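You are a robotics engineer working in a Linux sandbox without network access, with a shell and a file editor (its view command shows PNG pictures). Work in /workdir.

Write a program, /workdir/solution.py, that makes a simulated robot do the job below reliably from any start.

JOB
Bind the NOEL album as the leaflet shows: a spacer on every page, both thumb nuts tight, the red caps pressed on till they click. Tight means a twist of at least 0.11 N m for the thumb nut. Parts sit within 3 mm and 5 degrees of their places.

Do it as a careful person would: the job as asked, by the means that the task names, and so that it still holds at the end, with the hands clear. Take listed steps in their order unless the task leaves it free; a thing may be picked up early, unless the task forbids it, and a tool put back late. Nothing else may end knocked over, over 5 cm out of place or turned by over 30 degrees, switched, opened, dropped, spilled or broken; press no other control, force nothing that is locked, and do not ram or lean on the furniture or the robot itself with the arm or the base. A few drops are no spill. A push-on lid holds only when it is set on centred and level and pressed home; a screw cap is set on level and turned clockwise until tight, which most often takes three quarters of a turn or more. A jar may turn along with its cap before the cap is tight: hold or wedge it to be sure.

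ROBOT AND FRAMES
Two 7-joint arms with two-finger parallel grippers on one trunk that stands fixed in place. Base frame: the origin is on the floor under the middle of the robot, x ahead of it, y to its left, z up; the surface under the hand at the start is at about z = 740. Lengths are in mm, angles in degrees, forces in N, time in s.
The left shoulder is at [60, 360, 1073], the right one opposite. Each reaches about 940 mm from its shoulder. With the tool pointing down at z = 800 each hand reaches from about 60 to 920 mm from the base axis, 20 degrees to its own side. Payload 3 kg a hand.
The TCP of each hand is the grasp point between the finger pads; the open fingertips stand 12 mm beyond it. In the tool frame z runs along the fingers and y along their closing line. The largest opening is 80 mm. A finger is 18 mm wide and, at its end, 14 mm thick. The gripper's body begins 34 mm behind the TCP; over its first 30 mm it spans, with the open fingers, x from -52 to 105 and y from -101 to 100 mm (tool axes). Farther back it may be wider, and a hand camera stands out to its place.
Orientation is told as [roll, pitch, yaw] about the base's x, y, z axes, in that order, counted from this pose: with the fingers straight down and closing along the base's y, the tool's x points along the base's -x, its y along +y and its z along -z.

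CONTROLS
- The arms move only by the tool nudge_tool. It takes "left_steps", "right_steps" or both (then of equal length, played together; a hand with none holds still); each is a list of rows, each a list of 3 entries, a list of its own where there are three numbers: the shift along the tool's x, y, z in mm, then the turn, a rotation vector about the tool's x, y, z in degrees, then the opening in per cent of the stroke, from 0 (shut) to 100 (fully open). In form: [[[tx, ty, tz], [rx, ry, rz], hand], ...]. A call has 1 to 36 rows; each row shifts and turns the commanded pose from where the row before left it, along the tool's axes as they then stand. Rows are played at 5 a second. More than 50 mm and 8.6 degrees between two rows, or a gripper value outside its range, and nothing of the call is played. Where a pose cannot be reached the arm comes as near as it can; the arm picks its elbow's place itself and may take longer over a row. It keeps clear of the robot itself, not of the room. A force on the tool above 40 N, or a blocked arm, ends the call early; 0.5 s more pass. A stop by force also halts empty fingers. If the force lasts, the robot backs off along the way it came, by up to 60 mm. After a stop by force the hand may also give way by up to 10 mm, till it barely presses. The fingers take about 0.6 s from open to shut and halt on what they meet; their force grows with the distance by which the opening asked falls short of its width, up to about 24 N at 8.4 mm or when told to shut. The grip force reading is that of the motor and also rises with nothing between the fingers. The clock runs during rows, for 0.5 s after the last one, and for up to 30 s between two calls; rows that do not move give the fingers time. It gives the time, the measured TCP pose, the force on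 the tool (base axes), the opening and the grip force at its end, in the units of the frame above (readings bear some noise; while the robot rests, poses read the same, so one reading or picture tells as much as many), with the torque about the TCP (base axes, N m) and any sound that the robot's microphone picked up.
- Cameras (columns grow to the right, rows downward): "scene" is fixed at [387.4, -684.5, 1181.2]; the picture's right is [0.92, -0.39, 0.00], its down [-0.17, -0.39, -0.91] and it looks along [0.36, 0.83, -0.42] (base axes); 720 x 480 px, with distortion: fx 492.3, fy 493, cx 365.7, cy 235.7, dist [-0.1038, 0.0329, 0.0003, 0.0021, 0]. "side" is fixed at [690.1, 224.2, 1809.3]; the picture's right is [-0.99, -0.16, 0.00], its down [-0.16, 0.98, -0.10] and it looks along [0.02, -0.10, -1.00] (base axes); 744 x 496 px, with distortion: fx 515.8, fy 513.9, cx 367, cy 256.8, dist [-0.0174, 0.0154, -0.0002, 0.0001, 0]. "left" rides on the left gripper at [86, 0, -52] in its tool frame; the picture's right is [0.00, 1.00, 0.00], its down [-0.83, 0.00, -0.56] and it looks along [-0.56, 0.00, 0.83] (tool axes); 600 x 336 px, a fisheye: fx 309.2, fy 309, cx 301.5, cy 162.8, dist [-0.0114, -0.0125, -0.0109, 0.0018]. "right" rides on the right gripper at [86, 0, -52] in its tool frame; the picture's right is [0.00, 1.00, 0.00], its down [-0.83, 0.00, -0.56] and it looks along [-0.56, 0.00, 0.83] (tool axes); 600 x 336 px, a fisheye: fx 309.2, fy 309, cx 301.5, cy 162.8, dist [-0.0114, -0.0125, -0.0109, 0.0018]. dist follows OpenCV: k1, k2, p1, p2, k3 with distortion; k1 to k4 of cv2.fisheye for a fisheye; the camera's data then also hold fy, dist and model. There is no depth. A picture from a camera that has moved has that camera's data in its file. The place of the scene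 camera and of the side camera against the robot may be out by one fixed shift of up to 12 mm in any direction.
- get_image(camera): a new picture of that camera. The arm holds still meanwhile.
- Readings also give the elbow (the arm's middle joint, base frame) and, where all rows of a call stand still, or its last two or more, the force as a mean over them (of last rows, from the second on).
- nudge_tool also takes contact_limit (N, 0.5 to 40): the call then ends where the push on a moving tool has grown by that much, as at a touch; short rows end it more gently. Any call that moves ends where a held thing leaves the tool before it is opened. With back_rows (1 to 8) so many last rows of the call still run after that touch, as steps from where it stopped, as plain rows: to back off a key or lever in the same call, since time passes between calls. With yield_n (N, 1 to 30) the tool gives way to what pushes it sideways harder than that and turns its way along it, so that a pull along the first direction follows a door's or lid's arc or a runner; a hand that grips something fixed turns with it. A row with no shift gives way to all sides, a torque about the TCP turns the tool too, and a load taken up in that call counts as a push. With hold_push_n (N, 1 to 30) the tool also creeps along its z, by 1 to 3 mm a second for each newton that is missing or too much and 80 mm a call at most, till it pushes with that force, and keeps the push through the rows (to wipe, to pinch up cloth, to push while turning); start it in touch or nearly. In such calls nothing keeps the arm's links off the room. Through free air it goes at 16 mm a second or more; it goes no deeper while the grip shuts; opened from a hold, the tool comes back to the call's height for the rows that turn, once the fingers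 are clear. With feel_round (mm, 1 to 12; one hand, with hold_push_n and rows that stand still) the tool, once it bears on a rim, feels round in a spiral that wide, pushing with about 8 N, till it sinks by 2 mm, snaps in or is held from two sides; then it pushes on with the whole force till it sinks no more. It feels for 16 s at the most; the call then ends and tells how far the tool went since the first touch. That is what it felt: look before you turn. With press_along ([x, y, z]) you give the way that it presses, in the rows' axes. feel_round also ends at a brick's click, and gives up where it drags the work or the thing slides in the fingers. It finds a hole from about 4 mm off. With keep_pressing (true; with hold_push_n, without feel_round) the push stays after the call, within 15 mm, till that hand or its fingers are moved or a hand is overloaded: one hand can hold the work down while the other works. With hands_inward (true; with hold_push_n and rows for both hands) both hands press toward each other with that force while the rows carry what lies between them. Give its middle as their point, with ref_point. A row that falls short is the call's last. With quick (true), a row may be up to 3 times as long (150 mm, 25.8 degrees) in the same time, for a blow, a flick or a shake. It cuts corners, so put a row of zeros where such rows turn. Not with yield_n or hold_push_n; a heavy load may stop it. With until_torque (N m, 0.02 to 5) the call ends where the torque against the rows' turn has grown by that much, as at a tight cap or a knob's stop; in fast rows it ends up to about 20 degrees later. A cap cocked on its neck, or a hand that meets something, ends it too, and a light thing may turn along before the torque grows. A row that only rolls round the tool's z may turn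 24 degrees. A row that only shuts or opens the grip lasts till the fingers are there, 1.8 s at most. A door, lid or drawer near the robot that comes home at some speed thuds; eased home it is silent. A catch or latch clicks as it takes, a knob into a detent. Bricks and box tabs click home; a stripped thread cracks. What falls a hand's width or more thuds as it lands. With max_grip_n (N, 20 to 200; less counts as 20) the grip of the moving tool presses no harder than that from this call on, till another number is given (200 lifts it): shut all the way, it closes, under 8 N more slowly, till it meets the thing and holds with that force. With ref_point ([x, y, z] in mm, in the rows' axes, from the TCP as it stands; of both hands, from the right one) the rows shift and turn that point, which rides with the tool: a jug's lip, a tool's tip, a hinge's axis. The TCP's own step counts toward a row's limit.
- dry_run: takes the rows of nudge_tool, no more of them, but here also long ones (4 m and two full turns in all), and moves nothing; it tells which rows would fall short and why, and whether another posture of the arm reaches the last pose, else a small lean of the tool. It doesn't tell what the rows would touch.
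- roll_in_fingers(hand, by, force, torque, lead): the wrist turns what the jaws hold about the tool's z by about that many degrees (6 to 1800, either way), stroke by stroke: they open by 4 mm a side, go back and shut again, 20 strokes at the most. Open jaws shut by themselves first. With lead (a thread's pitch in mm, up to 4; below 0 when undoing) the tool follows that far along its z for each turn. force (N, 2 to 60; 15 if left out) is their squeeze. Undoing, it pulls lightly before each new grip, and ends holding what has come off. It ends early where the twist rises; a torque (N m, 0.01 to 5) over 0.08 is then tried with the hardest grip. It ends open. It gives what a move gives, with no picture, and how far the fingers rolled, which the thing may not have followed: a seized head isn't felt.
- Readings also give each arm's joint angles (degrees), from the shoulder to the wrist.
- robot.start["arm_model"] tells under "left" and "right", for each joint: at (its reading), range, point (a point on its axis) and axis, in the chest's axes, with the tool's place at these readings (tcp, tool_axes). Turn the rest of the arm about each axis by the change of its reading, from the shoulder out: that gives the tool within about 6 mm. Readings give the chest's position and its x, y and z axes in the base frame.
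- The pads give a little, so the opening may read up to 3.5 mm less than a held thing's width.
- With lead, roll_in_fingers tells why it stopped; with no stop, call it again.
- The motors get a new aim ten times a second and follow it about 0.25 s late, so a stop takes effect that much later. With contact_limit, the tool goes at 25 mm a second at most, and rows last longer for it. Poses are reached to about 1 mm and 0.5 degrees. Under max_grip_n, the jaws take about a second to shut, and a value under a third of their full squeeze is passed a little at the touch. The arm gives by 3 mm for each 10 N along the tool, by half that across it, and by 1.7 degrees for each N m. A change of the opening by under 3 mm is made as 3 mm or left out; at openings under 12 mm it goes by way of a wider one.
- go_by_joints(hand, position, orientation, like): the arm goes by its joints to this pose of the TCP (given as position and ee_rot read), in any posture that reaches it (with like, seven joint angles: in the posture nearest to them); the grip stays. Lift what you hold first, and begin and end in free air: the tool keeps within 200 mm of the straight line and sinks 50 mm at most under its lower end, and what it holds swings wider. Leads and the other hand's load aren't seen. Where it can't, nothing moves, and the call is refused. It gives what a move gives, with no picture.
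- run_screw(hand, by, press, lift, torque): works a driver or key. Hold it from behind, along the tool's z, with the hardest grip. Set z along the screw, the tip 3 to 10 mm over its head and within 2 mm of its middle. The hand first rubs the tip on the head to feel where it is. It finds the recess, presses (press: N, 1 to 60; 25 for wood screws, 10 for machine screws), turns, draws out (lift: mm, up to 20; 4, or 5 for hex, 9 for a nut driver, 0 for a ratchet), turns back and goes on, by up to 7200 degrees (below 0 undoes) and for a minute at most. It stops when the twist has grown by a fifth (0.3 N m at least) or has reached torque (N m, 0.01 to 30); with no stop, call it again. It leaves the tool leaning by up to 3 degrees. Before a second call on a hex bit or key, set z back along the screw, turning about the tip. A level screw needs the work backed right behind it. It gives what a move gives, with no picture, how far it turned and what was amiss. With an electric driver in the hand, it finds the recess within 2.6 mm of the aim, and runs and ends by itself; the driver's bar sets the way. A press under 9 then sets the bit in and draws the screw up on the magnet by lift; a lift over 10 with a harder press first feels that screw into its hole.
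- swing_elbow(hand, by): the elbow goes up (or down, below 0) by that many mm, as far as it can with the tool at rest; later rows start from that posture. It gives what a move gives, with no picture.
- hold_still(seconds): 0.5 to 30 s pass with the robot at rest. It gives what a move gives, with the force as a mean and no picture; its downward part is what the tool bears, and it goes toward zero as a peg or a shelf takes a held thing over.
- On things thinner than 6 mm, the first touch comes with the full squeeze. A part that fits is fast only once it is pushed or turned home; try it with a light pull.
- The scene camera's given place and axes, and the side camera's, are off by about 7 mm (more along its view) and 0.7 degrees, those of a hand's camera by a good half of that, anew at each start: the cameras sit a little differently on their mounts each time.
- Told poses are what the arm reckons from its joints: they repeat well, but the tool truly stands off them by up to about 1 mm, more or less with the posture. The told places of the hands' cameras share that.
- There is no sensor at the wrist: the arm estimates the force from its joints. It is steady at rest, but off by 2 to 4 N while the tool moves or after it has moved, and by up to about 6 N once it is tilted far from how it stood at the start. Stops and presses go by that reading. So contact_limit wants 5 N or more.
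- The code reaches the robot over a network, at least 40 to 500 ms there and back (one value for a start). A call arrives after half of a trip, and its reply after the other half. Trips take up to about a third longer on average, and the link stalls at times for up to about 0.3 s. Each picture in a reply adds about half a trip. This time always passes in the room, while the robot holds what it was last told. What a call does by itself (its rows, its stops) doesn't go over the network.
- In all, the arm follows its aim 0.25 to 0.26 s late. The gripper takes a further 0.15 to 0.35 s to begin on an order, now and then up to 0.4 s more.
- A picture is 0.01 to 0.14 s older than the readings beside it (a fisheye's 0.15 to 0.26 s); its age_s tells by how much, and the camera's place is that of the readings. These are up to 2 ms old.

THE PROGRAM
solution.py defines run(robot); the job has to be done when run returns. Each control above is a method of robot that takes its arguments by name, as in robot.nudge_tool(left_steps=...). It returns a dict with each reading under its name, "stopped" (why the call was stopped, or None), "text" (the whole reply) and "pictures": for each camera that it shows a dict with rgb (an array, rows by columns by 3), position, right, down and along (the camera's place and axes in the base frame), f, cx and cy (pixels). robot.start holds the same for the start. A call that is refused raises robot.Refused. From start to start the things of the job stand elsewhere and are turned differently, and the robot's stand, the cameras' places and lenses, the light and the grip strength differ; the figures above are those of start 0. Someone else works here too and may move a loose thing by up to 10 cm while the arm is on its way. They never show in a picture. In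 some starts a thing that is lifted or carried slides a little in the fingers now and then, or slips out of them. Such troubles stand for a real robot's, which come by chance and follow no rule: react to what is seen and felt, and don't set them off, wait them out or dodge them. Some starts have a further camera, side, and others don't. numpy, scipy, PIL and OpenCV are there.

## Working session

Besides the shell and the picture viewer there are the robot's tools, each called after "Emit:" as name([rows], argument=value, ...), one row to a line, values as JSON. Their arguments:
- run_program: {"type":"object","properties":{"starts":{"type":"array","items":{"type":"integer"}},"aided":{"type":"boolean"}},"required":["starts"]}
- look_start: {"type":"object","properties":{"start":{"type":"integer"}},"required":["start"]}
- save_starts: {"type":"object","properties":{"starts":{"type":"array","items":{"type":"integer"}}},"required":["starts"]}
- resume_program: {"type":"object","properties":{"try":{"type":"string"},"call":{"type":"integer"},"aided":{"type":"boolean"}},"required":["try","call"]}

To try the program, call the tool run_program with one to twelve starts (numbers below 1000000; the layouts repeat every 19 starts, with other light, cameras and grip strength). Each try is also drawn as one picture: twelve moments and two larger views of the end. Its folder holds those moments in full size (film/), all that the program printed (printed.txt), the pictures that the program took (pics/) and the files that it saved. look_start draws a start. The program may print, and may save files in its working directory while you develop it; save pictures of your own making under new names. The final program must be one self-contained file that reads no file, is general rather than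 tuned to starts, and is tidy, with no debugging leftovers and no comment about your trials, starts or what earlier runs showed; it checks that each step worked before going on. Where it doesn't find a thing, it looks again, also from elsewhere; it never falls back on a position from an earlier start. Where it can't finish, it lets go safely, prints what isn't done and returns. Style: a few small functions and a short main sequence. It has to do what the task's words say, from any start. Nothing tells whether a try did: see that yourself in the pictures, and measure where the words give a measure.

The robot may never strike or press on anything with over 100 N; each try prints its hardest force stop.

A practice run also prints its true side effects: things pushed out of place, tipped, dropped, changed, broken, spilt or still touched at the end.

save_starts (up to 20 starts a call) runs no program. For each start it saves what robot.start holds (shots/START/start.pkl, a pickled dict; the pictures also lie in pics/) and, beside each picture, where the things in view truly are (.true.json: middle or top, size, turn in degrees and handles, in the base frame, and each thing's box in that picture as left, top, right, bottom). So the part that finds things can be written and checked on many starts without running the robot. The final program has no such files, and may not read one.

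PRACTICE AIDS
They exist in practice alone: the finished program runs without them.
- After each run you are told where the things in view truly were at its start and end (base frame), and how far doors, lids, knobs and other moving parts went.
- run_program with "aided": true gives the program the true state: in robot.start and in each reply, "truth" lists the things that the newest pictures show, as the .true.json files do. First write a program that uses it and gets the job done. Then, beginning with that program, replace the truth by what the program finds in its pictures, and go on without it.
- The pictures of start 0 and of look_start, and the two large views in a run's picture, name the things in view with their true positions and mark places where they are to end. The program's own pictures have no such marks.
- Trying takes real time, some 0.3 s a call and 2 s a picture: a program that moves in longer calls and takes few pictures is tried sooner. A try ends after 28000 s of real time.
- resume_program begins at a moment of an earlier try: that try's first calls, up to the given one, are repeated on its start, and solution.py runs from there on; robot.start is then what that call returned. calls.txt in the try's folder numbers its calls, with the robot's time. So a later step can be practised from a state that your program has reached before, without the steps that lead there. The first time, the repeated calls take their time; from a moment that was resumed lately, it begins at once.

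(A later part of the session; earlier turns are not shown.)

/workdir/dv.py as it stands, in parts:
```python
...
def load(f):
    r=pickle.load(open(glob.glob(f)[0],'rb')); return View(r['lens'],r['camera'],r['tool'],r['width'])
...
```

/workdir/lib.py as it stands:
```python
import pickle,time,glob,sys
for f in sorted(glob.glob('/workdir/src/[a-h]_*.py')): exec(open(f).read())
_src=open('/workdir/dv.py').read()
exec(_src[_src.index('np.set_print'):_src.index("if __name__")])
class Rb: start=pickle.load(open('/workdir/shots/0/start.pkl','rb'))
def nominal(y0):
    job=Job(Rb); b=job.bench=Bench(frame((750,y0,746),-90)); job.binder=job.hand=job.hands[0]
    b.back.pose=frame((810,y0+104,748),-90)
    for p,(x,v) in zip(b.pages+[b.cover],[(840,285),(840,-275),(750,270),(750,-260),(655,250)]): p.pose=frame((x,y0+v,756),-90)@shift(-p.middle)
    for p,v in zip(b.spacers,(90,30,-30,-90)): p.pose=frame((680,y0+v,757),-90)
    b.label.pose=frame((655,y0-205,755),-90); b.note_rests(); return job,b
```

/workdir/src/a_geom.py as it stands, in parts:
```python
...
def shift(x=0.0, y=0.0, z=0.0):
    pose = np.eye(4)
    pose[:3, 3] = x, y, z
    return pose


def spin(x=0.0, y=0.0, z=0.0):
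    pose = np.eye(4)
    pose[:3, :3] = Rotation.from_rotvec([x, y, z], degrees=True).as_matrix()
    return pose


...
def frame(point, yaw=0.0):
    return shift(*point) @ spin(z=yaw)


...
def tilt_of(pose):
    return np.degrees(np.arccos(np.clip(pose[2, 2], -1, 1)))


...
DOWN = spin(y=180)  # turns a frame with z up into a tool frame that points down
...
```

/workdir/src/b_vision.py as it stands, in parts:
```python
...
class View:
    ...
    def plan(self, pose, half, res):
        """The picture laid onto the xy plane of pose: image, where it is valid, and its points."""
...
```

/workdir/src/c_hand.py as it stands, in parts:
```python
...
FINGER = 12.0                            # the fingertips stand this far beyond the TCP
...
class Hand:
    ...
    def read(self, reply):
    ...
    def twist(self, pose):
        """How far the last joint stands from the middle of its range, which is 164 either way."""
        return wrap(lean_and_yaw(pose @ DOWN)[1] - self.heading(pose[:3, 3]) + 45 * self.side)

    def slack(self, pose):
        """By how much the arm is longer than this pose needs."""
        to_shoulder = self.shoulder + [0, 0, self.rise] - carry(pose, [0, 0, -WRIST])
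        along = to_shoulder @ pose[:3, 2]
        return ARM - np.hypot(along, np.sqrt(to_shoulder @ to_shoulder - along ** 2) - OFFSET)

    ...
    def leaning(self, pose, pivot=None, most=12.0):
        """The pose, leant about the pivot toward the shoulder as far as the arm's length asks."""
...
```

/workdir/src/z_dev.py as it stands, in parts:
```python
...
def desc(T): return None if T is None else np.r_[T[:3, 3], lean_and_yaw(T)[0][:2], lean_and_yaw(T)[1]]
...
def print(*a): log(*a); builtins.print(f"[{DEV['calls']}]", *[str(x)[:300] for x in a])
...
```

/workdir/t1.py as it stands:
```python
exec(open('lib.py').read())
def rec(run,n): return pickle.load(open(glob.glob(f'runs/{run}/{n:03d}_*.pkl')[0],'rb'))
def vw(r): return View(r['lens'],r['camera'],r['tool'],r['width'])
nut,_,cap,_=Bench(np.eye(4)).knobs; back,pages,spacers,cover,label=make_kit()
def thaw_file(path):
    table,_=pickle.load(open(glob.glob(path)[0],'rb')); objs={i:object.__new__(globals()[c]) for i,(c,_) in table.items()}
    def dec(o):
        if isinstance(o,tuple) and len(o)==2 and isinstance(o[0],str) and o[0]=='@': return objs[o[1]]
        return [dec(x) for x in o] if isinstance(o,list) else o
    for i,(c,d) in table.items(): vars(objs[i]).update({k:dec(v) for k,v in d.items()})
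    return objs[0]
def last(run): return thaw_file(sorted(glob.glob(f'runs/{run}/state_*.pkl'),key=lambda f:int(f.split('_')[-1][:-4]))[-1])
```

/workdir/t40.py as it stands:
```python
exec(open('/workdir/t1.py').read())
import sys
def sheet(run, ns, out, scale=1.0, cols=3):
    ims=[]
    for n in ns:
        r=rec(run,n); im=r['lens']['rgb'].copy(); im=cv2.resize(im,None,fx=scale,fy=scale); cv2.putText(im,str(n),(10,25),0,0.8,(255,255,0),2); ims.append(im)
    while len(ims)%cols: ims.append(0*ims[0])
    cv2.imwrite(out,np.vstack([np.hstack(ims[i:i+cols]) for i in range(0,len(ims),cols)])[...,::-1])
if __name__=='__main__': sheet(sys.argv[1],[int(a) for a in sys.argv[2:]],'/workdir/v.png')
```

```bash
cd /workdir; ls runs/039_start122 | grep -v pkl | head -30; ls runs/039_start122/film; cat src/z_dev.py | head -140
```

```text
calls.txt
film
film.png
log.txt
pics
printed.txt
solution.py
00_0s.png
01_36s.png
02_85s.png
03_138s.png
04_201s.png
05_280s.png
06_391s.png
07_543s.png
08_721s.png
09_893s.png
10_1046s.png
11_1166s.png


# ---- development harness
import pickle, time, traceback, sys
np.set_printoptions(precision=2, suppress=True, linewidth=200)
DEV = dict(n=0, calls=0, t0=time.time(), job=None)
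def desc(T): return None if T is None else np.r_[T[:3, 3], lean_and_yaw(T)[0][:2], lean_and_yaw(T)[1]]
import builtins
def log(*a):
    with open('log.txt', 'a') as f: builtins.print(f"[{DEV['calls']}]", *a, file=f)
def print(*a): log(*a); builtins.print(f"[{DEV['calls']}]", *[str(x)[:300] for x in a])
class Proxy:
    def __init__(s, robot): s._r = robot; s.start = robot.start; s.Refused = robot.Refused
    def __getattr__(s, name):
        f = getattr(s._r, name)
        def call(**k):
            r = f(**k); DEV['calls'] += 1; DEV['time'] = r.get('time', DEV.get('time'))
            if r.get('truth'): DEV.setdefault('truth', []).append((DEV['calls'], name, r['truth']))
            if r.get('stopped'): log('  stop', str(r['stopped'])[:110])
            for line in r['text'].splitlines():
                if any(w in line.lower() for w in ('sound', 'click', 'thud', 'crack', 'heard')): log('  SOUND', line[:150])
            return r
        return call
_look = Hand.look
def look(h):
    v = _look(h); DEV['n'] += 1; who = sys._getframe(1).f_code.co_name
    if who == 'look_from': who = sys._getframe(2).f_code.co_name
    job = DEV['job']
    if who != 'calibrate' or 0:
        pickle.dump(dict(lens=v.lens, camera=v.camera, tool=v.tool, width=h.width, held=job and job.held, load=job and job.load and job.load.name,
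                         poses=job and job.bench and [(p.name, p.pose) for p in job.bench.flats + job.bench.knobs + [job.bench.board]]), open(f"{DEV['n']:03d}_{who}.pkl", 'wb'))
    return v
Hand.look = look
_fit = fit
def fit(view, model, pose, reach, doubt):
    r = _fit(view, model, pose, reach, doubt); who = sys._getframe(1).f_code.co_name
    if who not in ('find_flats', 'fit_flat', 'measure_knob', 'measure_flat', 'measure_pinned', '<listcomp>', '<genexpr>') and not DEV.get('quiet'): log(f"  #{DEV['n']} {who}", six_of(inv(pose) @ r[0]), round(r[1], 2))
    return r
_trace = trace
def trace(view, part, pose, *a):
    r = _trace(view, part, pose, *a); log(f"  #{DEV['n']} trace", six_of(inv(pose) @ r[0])[[0, 1, 2, 5]], round(float(r[1]), 2)); return r
def freeze(job):
    def enc(o):
        if isinstance(o, (Job, Bench, Hand, Flat, Knob)):
            if id(o) not in ids:
                ids[id(o)] = len(ids); table[ids[id(o)]] = (type(o).__name__, {k: enc(v) for k, v in vars(o).items() if k not in ('robot', 'reply')})
            return ('@', ids[id(o)])
        if isinstance(o, list): return [enc(x) for x in o]
        return o
    ids, table = {}, {}
    enc(job); pickle.dump((table, DEV['n']), open(f"state_{DEV['calls']}.pkl", 'wb'))
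def thaw(robot):
    import base64, zlib
    states = pickle.loads(zlib.decompress(base64.b64decode(STATES)))
    miss = lambda st: min(norm(carry(d['pose'], CAMERA) - (robot.start['pictures'][d['name']]['position'] if d['name'] in robot.start['pictures'] else 9999)) if 'left_position' not in robot.start else norm(d['pose'][:3, 3] - robot.start[d['name'] + '_position']) + abs(st[2] - robot.start['time']) for c, d in st[1][0].values() if c == 'Hand')
    path, (table, DEV['n']), _ = min(states, key=miss); DEV['calls'] = int(path.split('_')[-1][:-4]); log('thaw', path, list(robot.start)[:5])
    objs = {i: object.__new__(globals()[c]) for i, (c, _) in table.items()}
    def dec(o):
        if isinstance(o, tuple) and len(o) == 2 and isinstance(o[0], str) and o[0] == '@': return objs[o[1]]
        if isinstance(o, list): return [dec(x) for x in o]
        return o
    for i, (c, d) in table.items():
        vars(objs[i]).update({k: dec(v) for k, v in d.items()})
        if c in ('Job', 'Hand'): objs[i].robot = robot
        if c == 'Hand': vars(objs[i]).setdefault('bias', np.zeros(3)); vars(objs[i]).setdefault('clicks', 0); vars(objs[i]).setdefault('squint', np.eye(4))
        if c == 'Bench': vars(objs[i]).setdefault('bumps', []); vars(objs[i]).setdefault('jig', None)
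        if c == 'Knob': vars(objs[i]).setdefault('clicked', False)
    DEV['job'] = objs[0]
    return objs[0]
_mk = measure_knob
def measure_knob(view, knob, rough, bench):
    r = _mk(view, knob, rough, bench); log(f"  #{DEV['n']} knob", knob.name, desc(r), 'was', rough[:3, 3]); return r
_mf = measure_flat
def measure_flat(view, part, rough, *a):
    r = _mf(view, part, rough, *a); log(f"  #{DEV['n']} flat", part.name, desc(r), 'was', desc(rough)); return r
_dp = drag_plan
def drag_plan(*a):
    r = _dp(*a); log('  drag plan', r and (r[0].name, r[2])); return r
def traced(name, state=False):
    f = getattr(Job, name)
    def g(job, *a, **k):
        DEV['job'] = job
        if state: freeze(job)
        log(name, *[x.name for x in a if hasattr(x, 'name')], *([job.hand.name] if job.hand else []), f"t={DEV.get('time')} real={time.time() - DEV['t0']:.0f}" if state else '')
        return f(job, *a, **k)
    setattr(Job, name, g)
for _n in ('survey', 'stack', 'screw', 'press', 'label', 'finish'):
    if hasattr(Job, _n): traced(_n, True)
def _wrap(cls, name, show):
    f = getattr(cls, name)
    def g(o, *a, **k):
        r = f(o, *a, **k); log('  ' + name, *show(o, r, *a)); return r
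    setattr(cls, name, g)
_wrap(Hand, 'screw', lambda h, r, axis, angle: (angle, 'stall', r and r[:18], 'F', h.force))
_wrap(Hand, 'push', lambda h, r, f: (h.pose[:3, 3], 'F', h.force, 'clicks', h.clicks))
_wrap(Job, 'gauge', lambda j, r, k, spot, *a: (round(r, 2), 'off', six_of(inv(j.bench.cover.pose @ frame(spot)) @ k.pose)[:2]))
_wrap(Job, 'approach', lambda j, r, base, seat, over, d: (six_of(inv(base.pose @ frame(over[:3, 3])) @ j.hand.pose @ j.held)[:3],))
_wrap(Job, 'touch', lambda j, r, *a: (round(r, 2),))
_wrap(Job, 'follow_board', lambda j, r: (desc(j.bench.board.pose),))
_play = Hand.play
def pushlog(h, poses, **o):
    r = _play(h, poses, **o)
    if sys._getframe(1).f_code.co_name == 'push': log('    pushing', h.pose[:3, 3], h.force)
    return r
Hand.play = pushlog
_locate = Job.locate
def locate(job, part, near=None):
    lost = part.pose is None; _locate(job, part, near)
    if lost: log('  located', part.name, desc(part.pose), 'near', near)
Job.locate = locate
DROP = dict(p=0.0, left=0)
_go = Job.go
def go(job, goal):
    h = job.hand
    if job.load is None or DROP['left'] <= 0 or RNG.random() > DROP['p'] * (2.5 if isinstance(job.load, Knob) or job.load.name in ('label', 'front cover') else 1): return _go(job, goal)
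    DROP['left'] -= 1; play = h.play
    def broken(poses, **o):
        poses = [h.pose] + list(poses); k = int(RNG.integers(1, len(poses)))
        sixes = [six_of(inv(a) @ b).round(3).tolist() for a, b in zip(poses, poses[1:])][:k + 1][:36]
        h.read(h.robot.nudge_tool(**{h.name + '_steps': [[s[:3], s[3:], 0 if i < k - 1 else min(100, (job.girth + 6) / 0.8)] for i, s in enumerate(sixes)]}))
        del h.play; h.grip(min(80, job.girth + 8)); h.grip(0); log('  INJECTED DROP', job.load.name, 'row', k, 'of', len(poses), desc(h.pose @ job.held))
        raise Trouble('injected drop')
    h.play = broken
    _go(job, goal)
Job.go = go
for _n in ('pick', 'put', 'thread', 'recover', 'tap', 'drag', 'centre'):
    if hasattr(Job, _n): traced(_n)
_run = run
def run(robot):
    global RNG
    RNG = np.random.default_rng(int(abs(robot.start.get('left_position', [1, 1])[1]) * 1000))
    try:
        (globals().get('experiment') or _run)(Proxy(robot))
    except Exception:
        log(traceback.format_exc()); builtins.print(traceback.format_exc()[-400:])
    if DEV['job']: freeze(DEV['job'])
    if DEV.get('truth'): pickle.dump(DEV['truth'], open('truth.pkl', 'wb'))
    log('END', DEV.get('time'), round(time.time() - DEV['t0']))
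```

View /workdir/runs/039_start122/film.png

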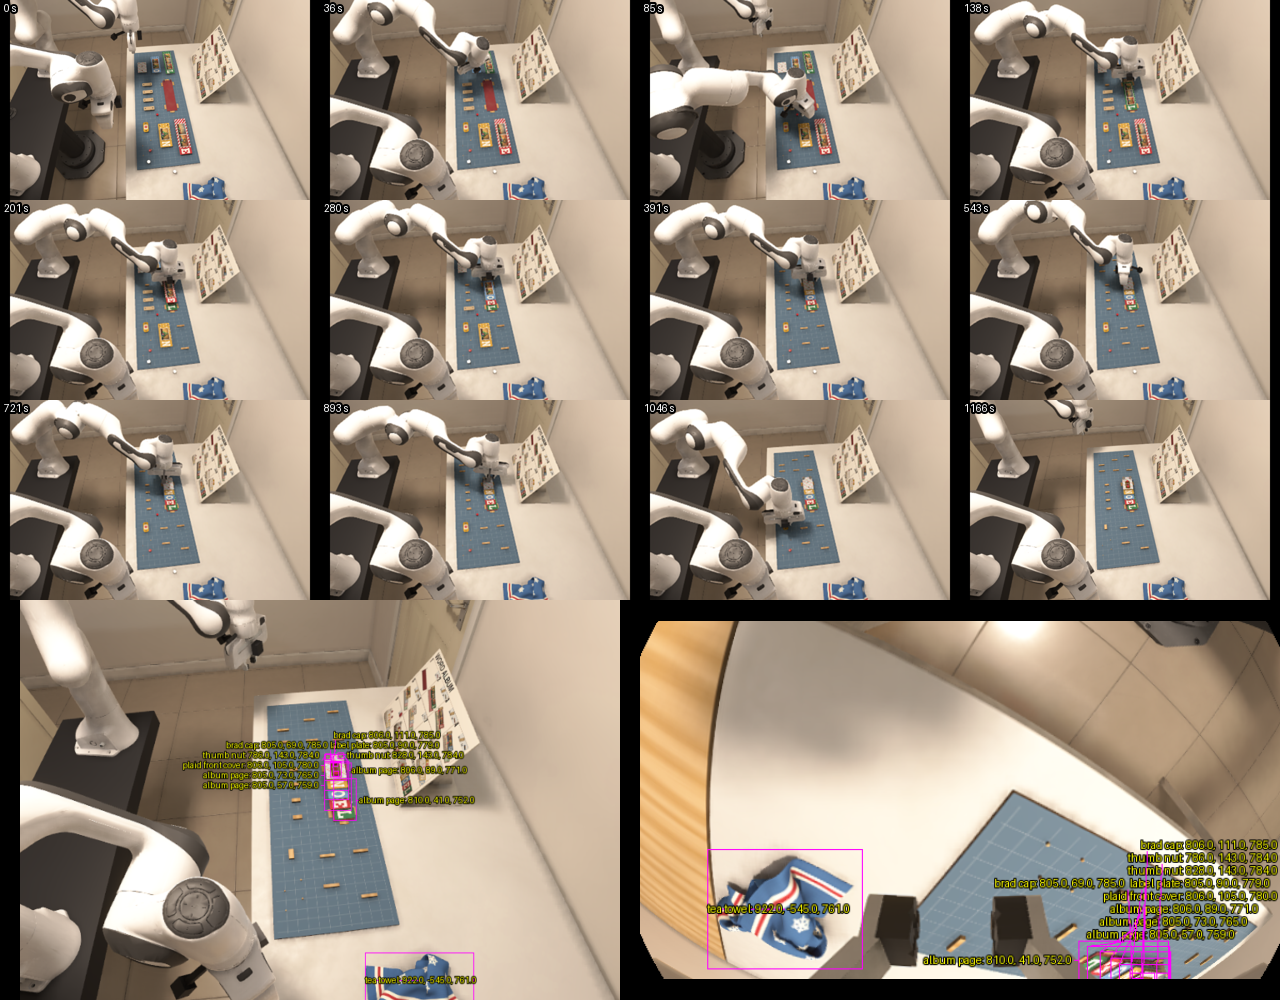

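```bash
cd /workdir; grep -v pushing runs/039_start122/log.txt | grep -E "stack|follow_album|trace|screw|follow_board|find_posts|label|press|thread" | cut -c1-130 | head -120; ls runs/039_start122/*overview*
```

```text
[36]   #19 find_posts [ 0.39  2.33 -0.67  0.08 -0.18  0.  ] 0.78
[45] stack page L right t=91.2 real=137
[53] thread page L back cover left 
[55]   #26 follow_album [ 0.1  -0.06  0.27  0.   -0.    0.  ] 0.77
[67] stack spacer left t=124.6 real=169
[74] thread spacer back cover left 
[76]   #31 follow_album [-0.14 -0.05  0.29  0.    0.   -0.01] 0.67
[84] stack page E left t=149.0 real=199
[106] thread page E back cover left 
[108]   #39 follow_album [ 1.06 -0.06 -0.14  0.    0.    0.17] 0.67
[119] stack spacer left t=207.2 real=257
[126] thread spacer back cover left 
[128]   #44 follow_album [-0.24 -0.22 -0.2  -0.   -0.   -0.03] 0.71
[136] stack page O left t=230.7 real=291
[144] thread page O back cover left 
[146]   #49 follow_album [ 0.13  0.03 -0.28 -0.   -0.   -0.09] 0.73
[154] stack spacer left t=255.9 real=326
[161] thread spacer back cover left 
[163]   #54 follow_album [-0.15  0.33  0.33  0.    0.    0.02] 0.84
[180] stack page N left t=288.1 real=389
[201] thread page N back cover left 
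[203]   #62 follow_album [ 0.29 -0.44 -0.07  0.   -0.   -0.03] 0.79
[211] stack spacer left t=341.6 real=446
[218] thread spacer back cover left 
[220]   #67 follow_album [-0.29 -0.14  0.04 -0.    0.    0.03] 0.86
[229] stack front cover left t=366.3 real=488
[236] thread front cover back cover left 
[238]   #72 follow_album [ 0.13  0.21  0.04 -0.   -0.    0.07] 0.82
[246]   #74 trace [ 0.68  0.2  -2.    0.  ] 0.97
[246] screw thumb nut left t=390.7 real=523
[278]   #84 trace [ 0.08 -0.11  0.    0.  ] 0.73
[286]   screw 270 stall None F [ 0.1  0.3 -1.9]
[291]   #86 trace [-2.01  0.09  0.   -1.7 ] 0.75
[297]   screw 270 stall None F [-1.  -0.6  0.8]
[302]   #88 trace [-0.17  0.1   0.   -0.  ] 0.74
[309]   screw 270 stall None F [0.  0.2 1.8]
[314]   #90 trace [ 0.13 -0.41  0.   -0.  ] 0.73
[317]   screw 270 stall None F [-1.5  0.1  0.7]
[322]   #92 trace [-0.11 -0.    0.   -0.  ] 0.72
[327]   screw 270 stall None F [ 0.8 -0.3  0.2]
[332]   #94 trace [ 0.91  0.2   0.   -0.  ] 0.72
[335]   screw 270 stall None F [-1.  -1.8  1.2]
[340]   #96 trace [-0.22 -0.84  0.    0.3 ] 0.73
[347]   screw 270 stall None F [-0.9 -1.5  1.4]
[352]   #98 trace [ 0.    0.26  0.   -0.3 ] 0.7
[356]   screw 270 stall None F [0.3 0.3 1.2]
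[361]   #100 trace [-0.81  0.16  0.   -0.  ] 0.71
[368]   screw 270 stall None F [0.1 0.3 1.7]
[373]   #102 trace [ 2.12  1.51  0.   -0.  ] 0.71
[380]   screw 270 stall None F [0.  0.8 0.9]
[385]   #104 trace [-0.3   0.77  0.   -0.3 ] 0.71
[392]   screw 270 stall None F [ 0.6 -1.4  0.6]
[397]   #106 trace [ 0.27 -0.59  0.    0.3 ] 0.72
[400]   screw 270 stall stopped in row 2 ( F [-0.3 -1.2  0.9]
[405]   #107 follow_board [ 0.18  2.29 -0.25  0.01 -0.05  0.3 ] 0.96
[405]   follow_board [750.26  35.7  746.     0.     0.   -90.  ]
[405] screw thumb nut left t=735.9 real=1208
[429]   #113 trace [-0.38 -0.02  0.    0.7 ] 0.66
[433]   screw 180.0 stall None F [0.3 0.3 2.7]
[437]   #115 trace [-0.89 -1.44  0.   -0.  ] 0.75
[444]   screw 270 stall None F [-0.4  0.3  1.8]
[449]   #117 trace [-0.1   0.53  0.   -0.7 ] 0.74
[454]   screw 270 stall None F [ 0.1 -0.8 -0.8]
[459]   #119 trace [-0.36 -1.3   0.    1.  ] 0.74
[462]   screw 270 stall None F [-0.4 -1.2  1.9]
[467]   #121 trace [-0.6  -0.19  0.   -0.3 ] 0.74
[474]   screw 270 stall None F [ 1.9 -2.2  1.6]
[479]   #123 trace [-0.13 -0.02  0.    0.3 ] 0.74
[484]   screw 270 stall None F [ 4.7 -2.2  2.6]
[489]   #125 trace [-0.35 -0.26  0.    0.  ] 0.73
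[496]   screw 270 stall None F [ 1.7 -1.2  1.3]
[501]   #127 trace [ 0.14 -0.36  0.    0.  ] 0.73
[508]   screw 270 stall None F [ 1.9 -3.4  2. ]
[513]   #129 trace [-0.22 -0.21  0.    0.  ] 0.72
[520]   screw 270 stall None F [ 0.4 -0.4  0.5]
[525]   #131 trace [-0.51  1.63  0.   -0.7 ] 0.73
[529]   screw 270 stall None F [ 2.  -2.8  2.1]
[534]   #133 trace [-0.73 -1.23  0.    1.  ] 0.69
[539]   screw 270 stall stopped in row 3 ( F [ 2.9 -0.8  2.2]
[544]   #134 follow_board [-0.98  1.08 -0.23  0.01 -0.05  0.39] 0.96
[544]   follow_board [749.13  37.1  746.     0.     0.   -89.9 ]
[544] label left t=1034.4 real=1719
[546]   #135 flat label [ 655.69 -168.22  754.56    0.08   -0.02  -89.67] was [ 653.84 -167.8   755.34    0.      0.    -89.6 ]
[546] pick label left 
[551] thread label front cover left 
[553]   #137 trace [ 0.68  0.11  0.   -0.7 ] 0.85
[562] press cap left t=1060.1 real=1748
[571]   #142 trace [-0.09 -0.12  0.   -0.  ] 0.55
[588]   #143 trace [-1.37 -0.14  0.   -1.  ] 0.54
[588] press cap left t=1096.8 real=1809
[611]   #149 trace [ 0.5  -0.15  0.    0.3 ] 0.52
[626]   #150 trace [-0.44 -0.7   0.   -0.3 ] 0.59
runs/039_start122/009_overview.pkl
runs/039_start122/010_overview.pkl
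runs/039_start122/017_overview.pkl
runs/039_start122/018_overview.pkl
runs/039_start122/079_overview.pkl
runs/039_start122/080_overview.pkl
runs/039_start122/107_overview.pkl
runs/039_start122/134_overview.pkl
```

```bash
cd /workdir; f=$(ls shots/0/*.true.json shots/0/pics/*.true.json 2>/dev/null | head -1); echo $f; head -c 900 $f; echo; ls runs/039_start122/pics | tail -5; ls runs/*/truth.pkl | tail
```

```text
shots/0/pics/000_left.true.json
{"time_s": 0.0, "things": [{"name": "album page", "centre": [840.0, 420.0, 756.0], "size": [228.0, 60.0, 6.0], "yaw": -90.0, "tilt": 0, "foot_top_z": [753.0, 759.0], "box": [324, 260, 434, 289]}, {"name": "spacer strip", "centre": [680.0, 225.0, 755.0], "size": [24.0, 60.0, 4.0], "yaw": -90.0, "tilt": 0, "foot_top_z": [753.0, 757.0], "box": [252, 181, 276, 221]}, {"name": "album page", "centre": [840.0, -140.0, 756.0], "size": [196.0, 60.0, 6.0], "yaw": -90.0, "tilt": 0, "foot_top_z": [753.0, 759.0], "box": [46, 239, 130, 275]}, {"name": "spacer strip", "centre": [680.0, 165.0, 755.0], "size": [24.0, 60.0, 4.0], "yaw": -90.0, "tilt": 0, "foot_top_z": [753.0, 757.0], "box": [203, 180, 229, 220]}, {"name": "album page", "centre": [750.0, 405.0, 756.0], "size": [164.0, 60.0, 6.0], "yaw": -90.0, "tilt": 0, "foot_top_z": [753.0, 759.0], "box": [340, 220, 457, 255]}, {"name": "spacer strip", "
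665_left.png
668_left.json
668_left.png
683_left.json
683_left.png
runs/025_start54/truth.pkl
runs/025_start57/truth.pkl
runs/025_start62/truth.pkl
runs/025_start68/truth.pkl
runs/025_start70/truth.pkl
runs/025_start71/truth.pkl
runs/030_start90/truth.pkl
runs/031_start94/truth.pkl
runs/032_start94/truth.pkl
runs/033_start94/truth.pkl
```

```bash
cd /workdir; cat > t52.py <<'EOF'
exec(open('/workdir/t1.py').read())
ims=[]
for run in sys.argv[1:]:
    f=sorted(glob.glob(f'runs/{run}/*_overview.pkl'))[-1]; r=pickle.load(open(f,'rb')); v=vw(r)
    P=r['poses'][0][1]; print(run,f,desc(P))
    im,valid,pts=v.plan(P@shift(105,0,4),(140,60),0.25); ims.append(im)
cv2.imwrite('v.png',np.hstack(ims)[...,::-1].astype(np.uint8))
EOF
python3 t52.py 039_start122 039_start121 039_start124
```

```text
039_start122 runs/039_start122/134_overview.pkl [809.04 142.81 748.5    0.     0.   -90.08]
039_start121 runs/039_start121/153_overview.pkl [806.83 140.94 748.9    0.     0.   -91.43]
039_start124 runs/039_start124/134_overview.pkl [807.64 242.23 748.93   0.     0.   -90.62]
```

View /workdir/v.png

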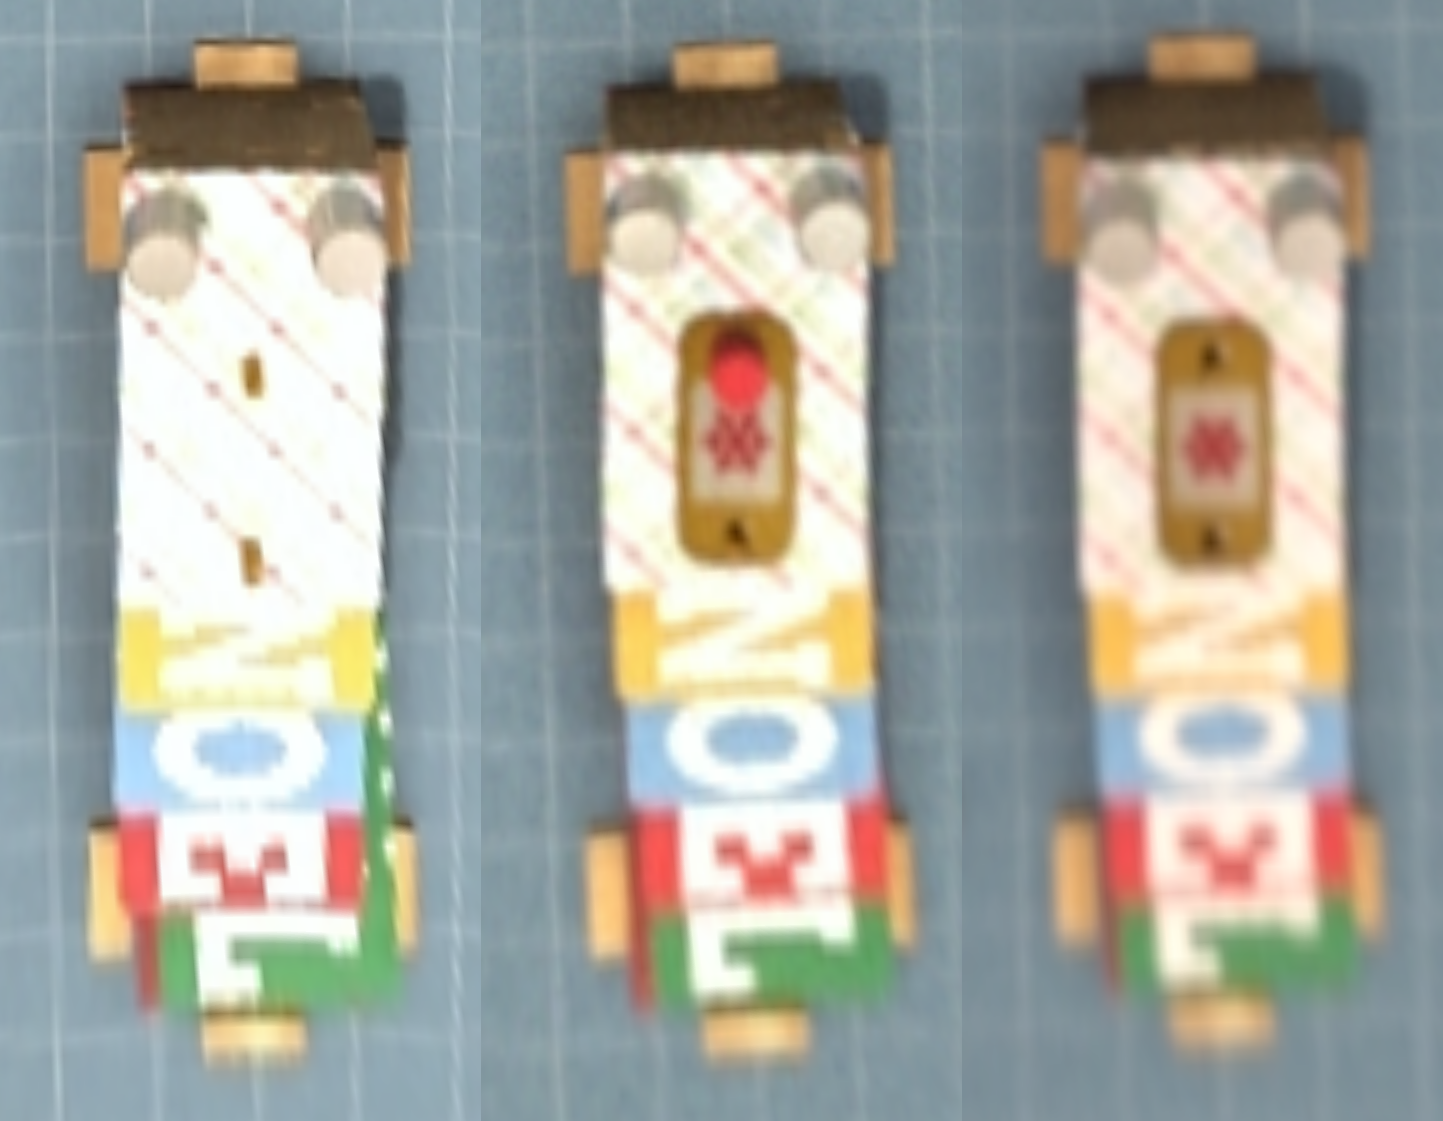

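```bash
cd /workdir; cat > t53.py <<'EOF'
exec(open('/workdir/t1.py').read())
rows=[]
for run in sys.argv[1:]:
  ims=[]
  for f in sorted(glob.glob(f'runs/{run}/*_overview.pkl'))[4:]:
    r=pickle.load(open(f,'rb')); v=vw(r)
    P=r['poses'][0][1]
    im,valid,pts=v.plan(P@shift(105,0,4),(135,50),0.4)
    if valid.mean()>0.8: ims.append(cv2.putText(im.copy(),run[-3:]+':'+f.split('/')[-1][:3],(2,20),0,0.7,(255,255,0),2))
  rows+=ims[:7]
cv2.imwrite('v.png',np.hstack(rows[:8])[...,::-1].astype(np.uint8))
EOF
python3 t53.py 039_start122 039_start124;  grep -E "^\[[0-9]+\] (stack|screw|label|press)|#" runs/039_start124/log.txt | grep -E "stack|screw|label|press|board" | cut -c1-60
```

```text
[47] stack page L right t=109.6 real=135
[70] stack spacer left t=149.4 real=171
[91] stack page E left t=182.5 real=219
[125] stack spacer left t=249.4 real=296
[143] stack page O left t=278.6 real=339
[165] stack spacer left t=313.7 real=383
[186] stack page N left t=345.4 real=430
[224] stack spacer left t=406.6 real=538
[242] stack front cover left t=435.2 real=585
[259] screw thumb nut left t=462.9 real=619
[387]   #99 follow_board [-0.31  2.03 -0.5   0.02 -0.03  0.2
[387] screw thumb nut left t=767.8 real=1265
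[509]   #124 follow_board [-2.   -2.39 -0.5   0.02 -0.03  0.
[509] label left t=1073.0 real=1979
[511]   #125 flat label [656.95 -69.67 755.     0.08   0.   
[524] press cap left t=1099.6 real=2011
[542]   #134 follow_board [-0.26 -0.46 -0.45  0.02 -0.03 -0.
[542] press cap left t=1139.1 real=2046
[569] press cap left t=1184.2 real=2146
```

View /workdir/v.png

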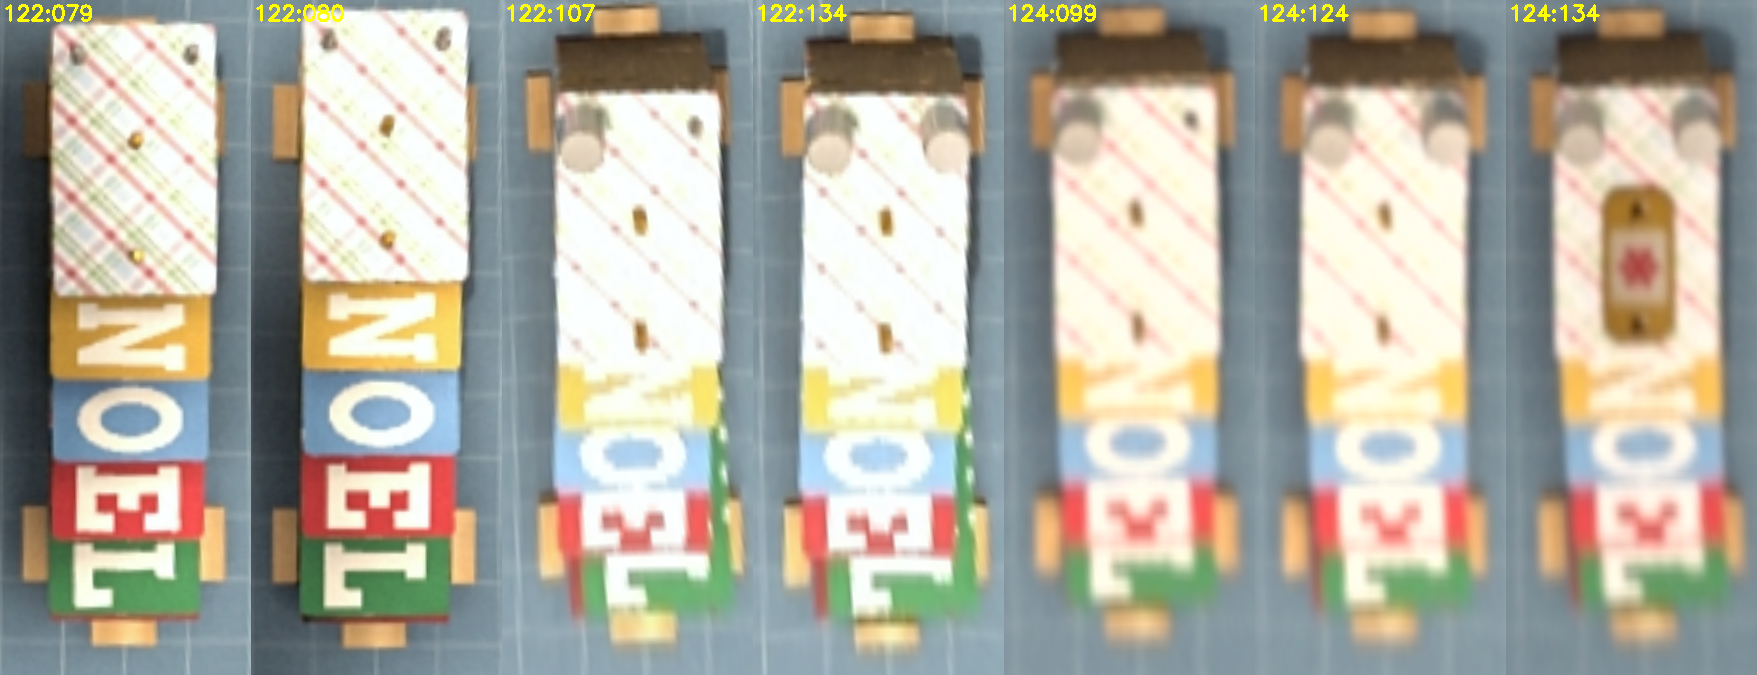

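```bash
cd /workdir; cat > t54.py <<'EOF'
exec(open('/workdir/t1.py').read())
job=last('039_start122'); b=job.bench
print(desc(b.board.pose@b.jig), [h.shoulder for h in job.hands])
for y0 in (-15,35,135):
  B=frame((810,y0+104,748.5),-90)
  for x,tips in ((70,12),(105,-1),(135,-1),(160,-1)):
    for h in job.hands:
      o=[]
      for pitch in (0,-10,10,-20,20,-30,30):
        t=B@shift(x,0,tips)@spin(y=pitch)@shift(z=FINGER)@DOWN
        o.append(round(h.slack(t)))
      t=B@shift(x,0,tips)@shift(z=FINGER)@DOWN
      print(y0,x,h.name,o,'twist',round(h.twist(t)),round(h.twist(t@spin(z=180))),'lean',round(tilt_of(h.leaning(t)@DOWN),1))
EOF
python3 t54.py; for r in runs/039_*; do python3 - <<EOF
exec(open('/workdir/t1.py').read())
j=last('${r#runs/}'); print('$r',[h.shoulder for h in j.hands][0],[round(h.rise,1) for h in j.hands],desc(j.bench.board.pose@j.bench.jig))
EOF
done
```

```text
[809.93 141.19 748.23   0.     0.   -89.7 ] [array([  60.1,  360. , 1072.9]), array([  60.1, -360. , 1072.9])]
-15 70 left [-22, -9, -38, 2, -57, 9, -77] twist -21 159 lean 9.0
-15 70 right [-39, -56, -24, -76, -12, -97, -3] twist -162 18 lean 12.0
-15 105 left [-39, -24, -56, -13, -76, -5, -97] twist -18 162 lean 12.0
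-15 105 right [-25, -42, -12, -60, -2, -80, 6] twist -160 20 lean 10.2
-15 135 left [-53, -37, -71, -25, -92, -16, -114] twist -17 163 lean 12.0
-15 135 right [-13, -28, -1, -46, 8, -65, 14] twist -158 22 lean 6.3
-15 160 left [-65, -48, -84, -35, -105, -25, -128] twist -15 165 lean 12.0
-15 160 right [-4, -18, 7, -35, 16, -53, 21] twist -156 24 lean 3.3
35 70 left [-3, 9, -17, 17, -34, 23, -52] twist -24 156 lean 2.7
35 70 right [-62, -81, -46, -103, -32, -126, -22] twist -165 15 lean 12.0
35 105 left [-18, -5, -34, 5, -51, 11, -71] twist -22 158 lean 7.8
35 105 right [-47, -65, -32, -85, -20, -107, -11] twist -163 17 lean 12.0
35 135 left [-30, -16, -47, -6, -66, 2, -86] twist -20 160 lean 12.0
35 135 right [-34, -51, -20, -70, -9, -91, -1] twist -161 19 lean 12.0
35 160 left [-41, -26, -59, -15, -78, -7, -100] twist -18 162 lean 12.0
35 160 right [-23, -39, -10, -58, 0, -78, 7] twist -159 21 lean 9.5
135 70 left [27, 35, 17, 39, 5, 41, -10] twist -31 149 lean 0.0
135 70 right [-116, -138, -96, -162, -80, -187, -67] twist -170 10 lean 12.0
135 105 left [16, 25, 5, 31, -9, 34, -25] twist -28 152 lean 0.0
135 105 right [-98, -119, -79, -142, -64, -167, -53] twist -168 12 lean 12.0
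135 135 left [7, 17, -6, 24, -21, 28, -38] twist -26 154 lean 0.0
135 135 right [-82, -102, -64, -124, -50, -148, -39] twist -167 13 lean 12.0
135 160 left [-1, 10, -15, 18, -31, 23, -49] twist -24 156 lean 2.3
135 160 right [-69, -88, -52, -110, -39, -133, -29] twist -165 15 lean 12.0
runs/039_start121 [  60.   360.  1073.1] [np.float64(0.7), np.float64(-0.4)] [808.1  139.59 748.03   0.     0.   -89.73]
runs/039_start122 [  60.1  360.  1072.9] [np.float64(-0.1), np.float64(0.6)] [809.93 141.19 748.23   0.     0.   -89.7 ]
runs/039_start123 [  60.1  360.1 1072.7] [np.float64(0.4), np.float64(-0.2)] [808.77 139.99 748.07   0.     0.   -89.79]
runs/039_start124 [  60.  360. 1073.] [np.float64(0.5), np.float64(0.5)] [808.45 240.81 748.31   0.     0.   -89.54]
runs/039_start125 [  59.9  360.  1072.9] [np.float64(0.3), np.float64(-0.3)] [806.41 140.72 748.36   0.     0.   -89.52]
runs/039_start126 [  60.   360.1 1072.9] [np.float64(-0.4), np.float64(0.3)] [809.57 136.94 748.47   0.     0.   -89.96]
runs/039_start127 [  60.1  360.2 1072.9] [np.float64(0.1), np.float64(-0.3)] [809.59 138.24 748.17   0.     0.   -89.83]
runs/039_start95 [  60.1  360.  1073. ] [np.float64(0.5), np.float64(0.8)] [813.16 239.51 748.1    0.     0.   -89.84]
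runs/039_start96 [  60.1  360.  1072.9] [np.float64(0.4), np.float64(0.2)] [807.04 139.14 747.95   0.     0.   -90.01]
runs/039_start99 [  60.1  360.  1073.1] [np.float64(0.5), np.float64(1.7)] [809.43 141.26 748.06   0.     0.   -90.14]
```

```bash
cd /workdir; python3 t40.py 039_start122 84 85 86 87 88 89 90 91 92 93 94 95
```

```text
(no output)
```

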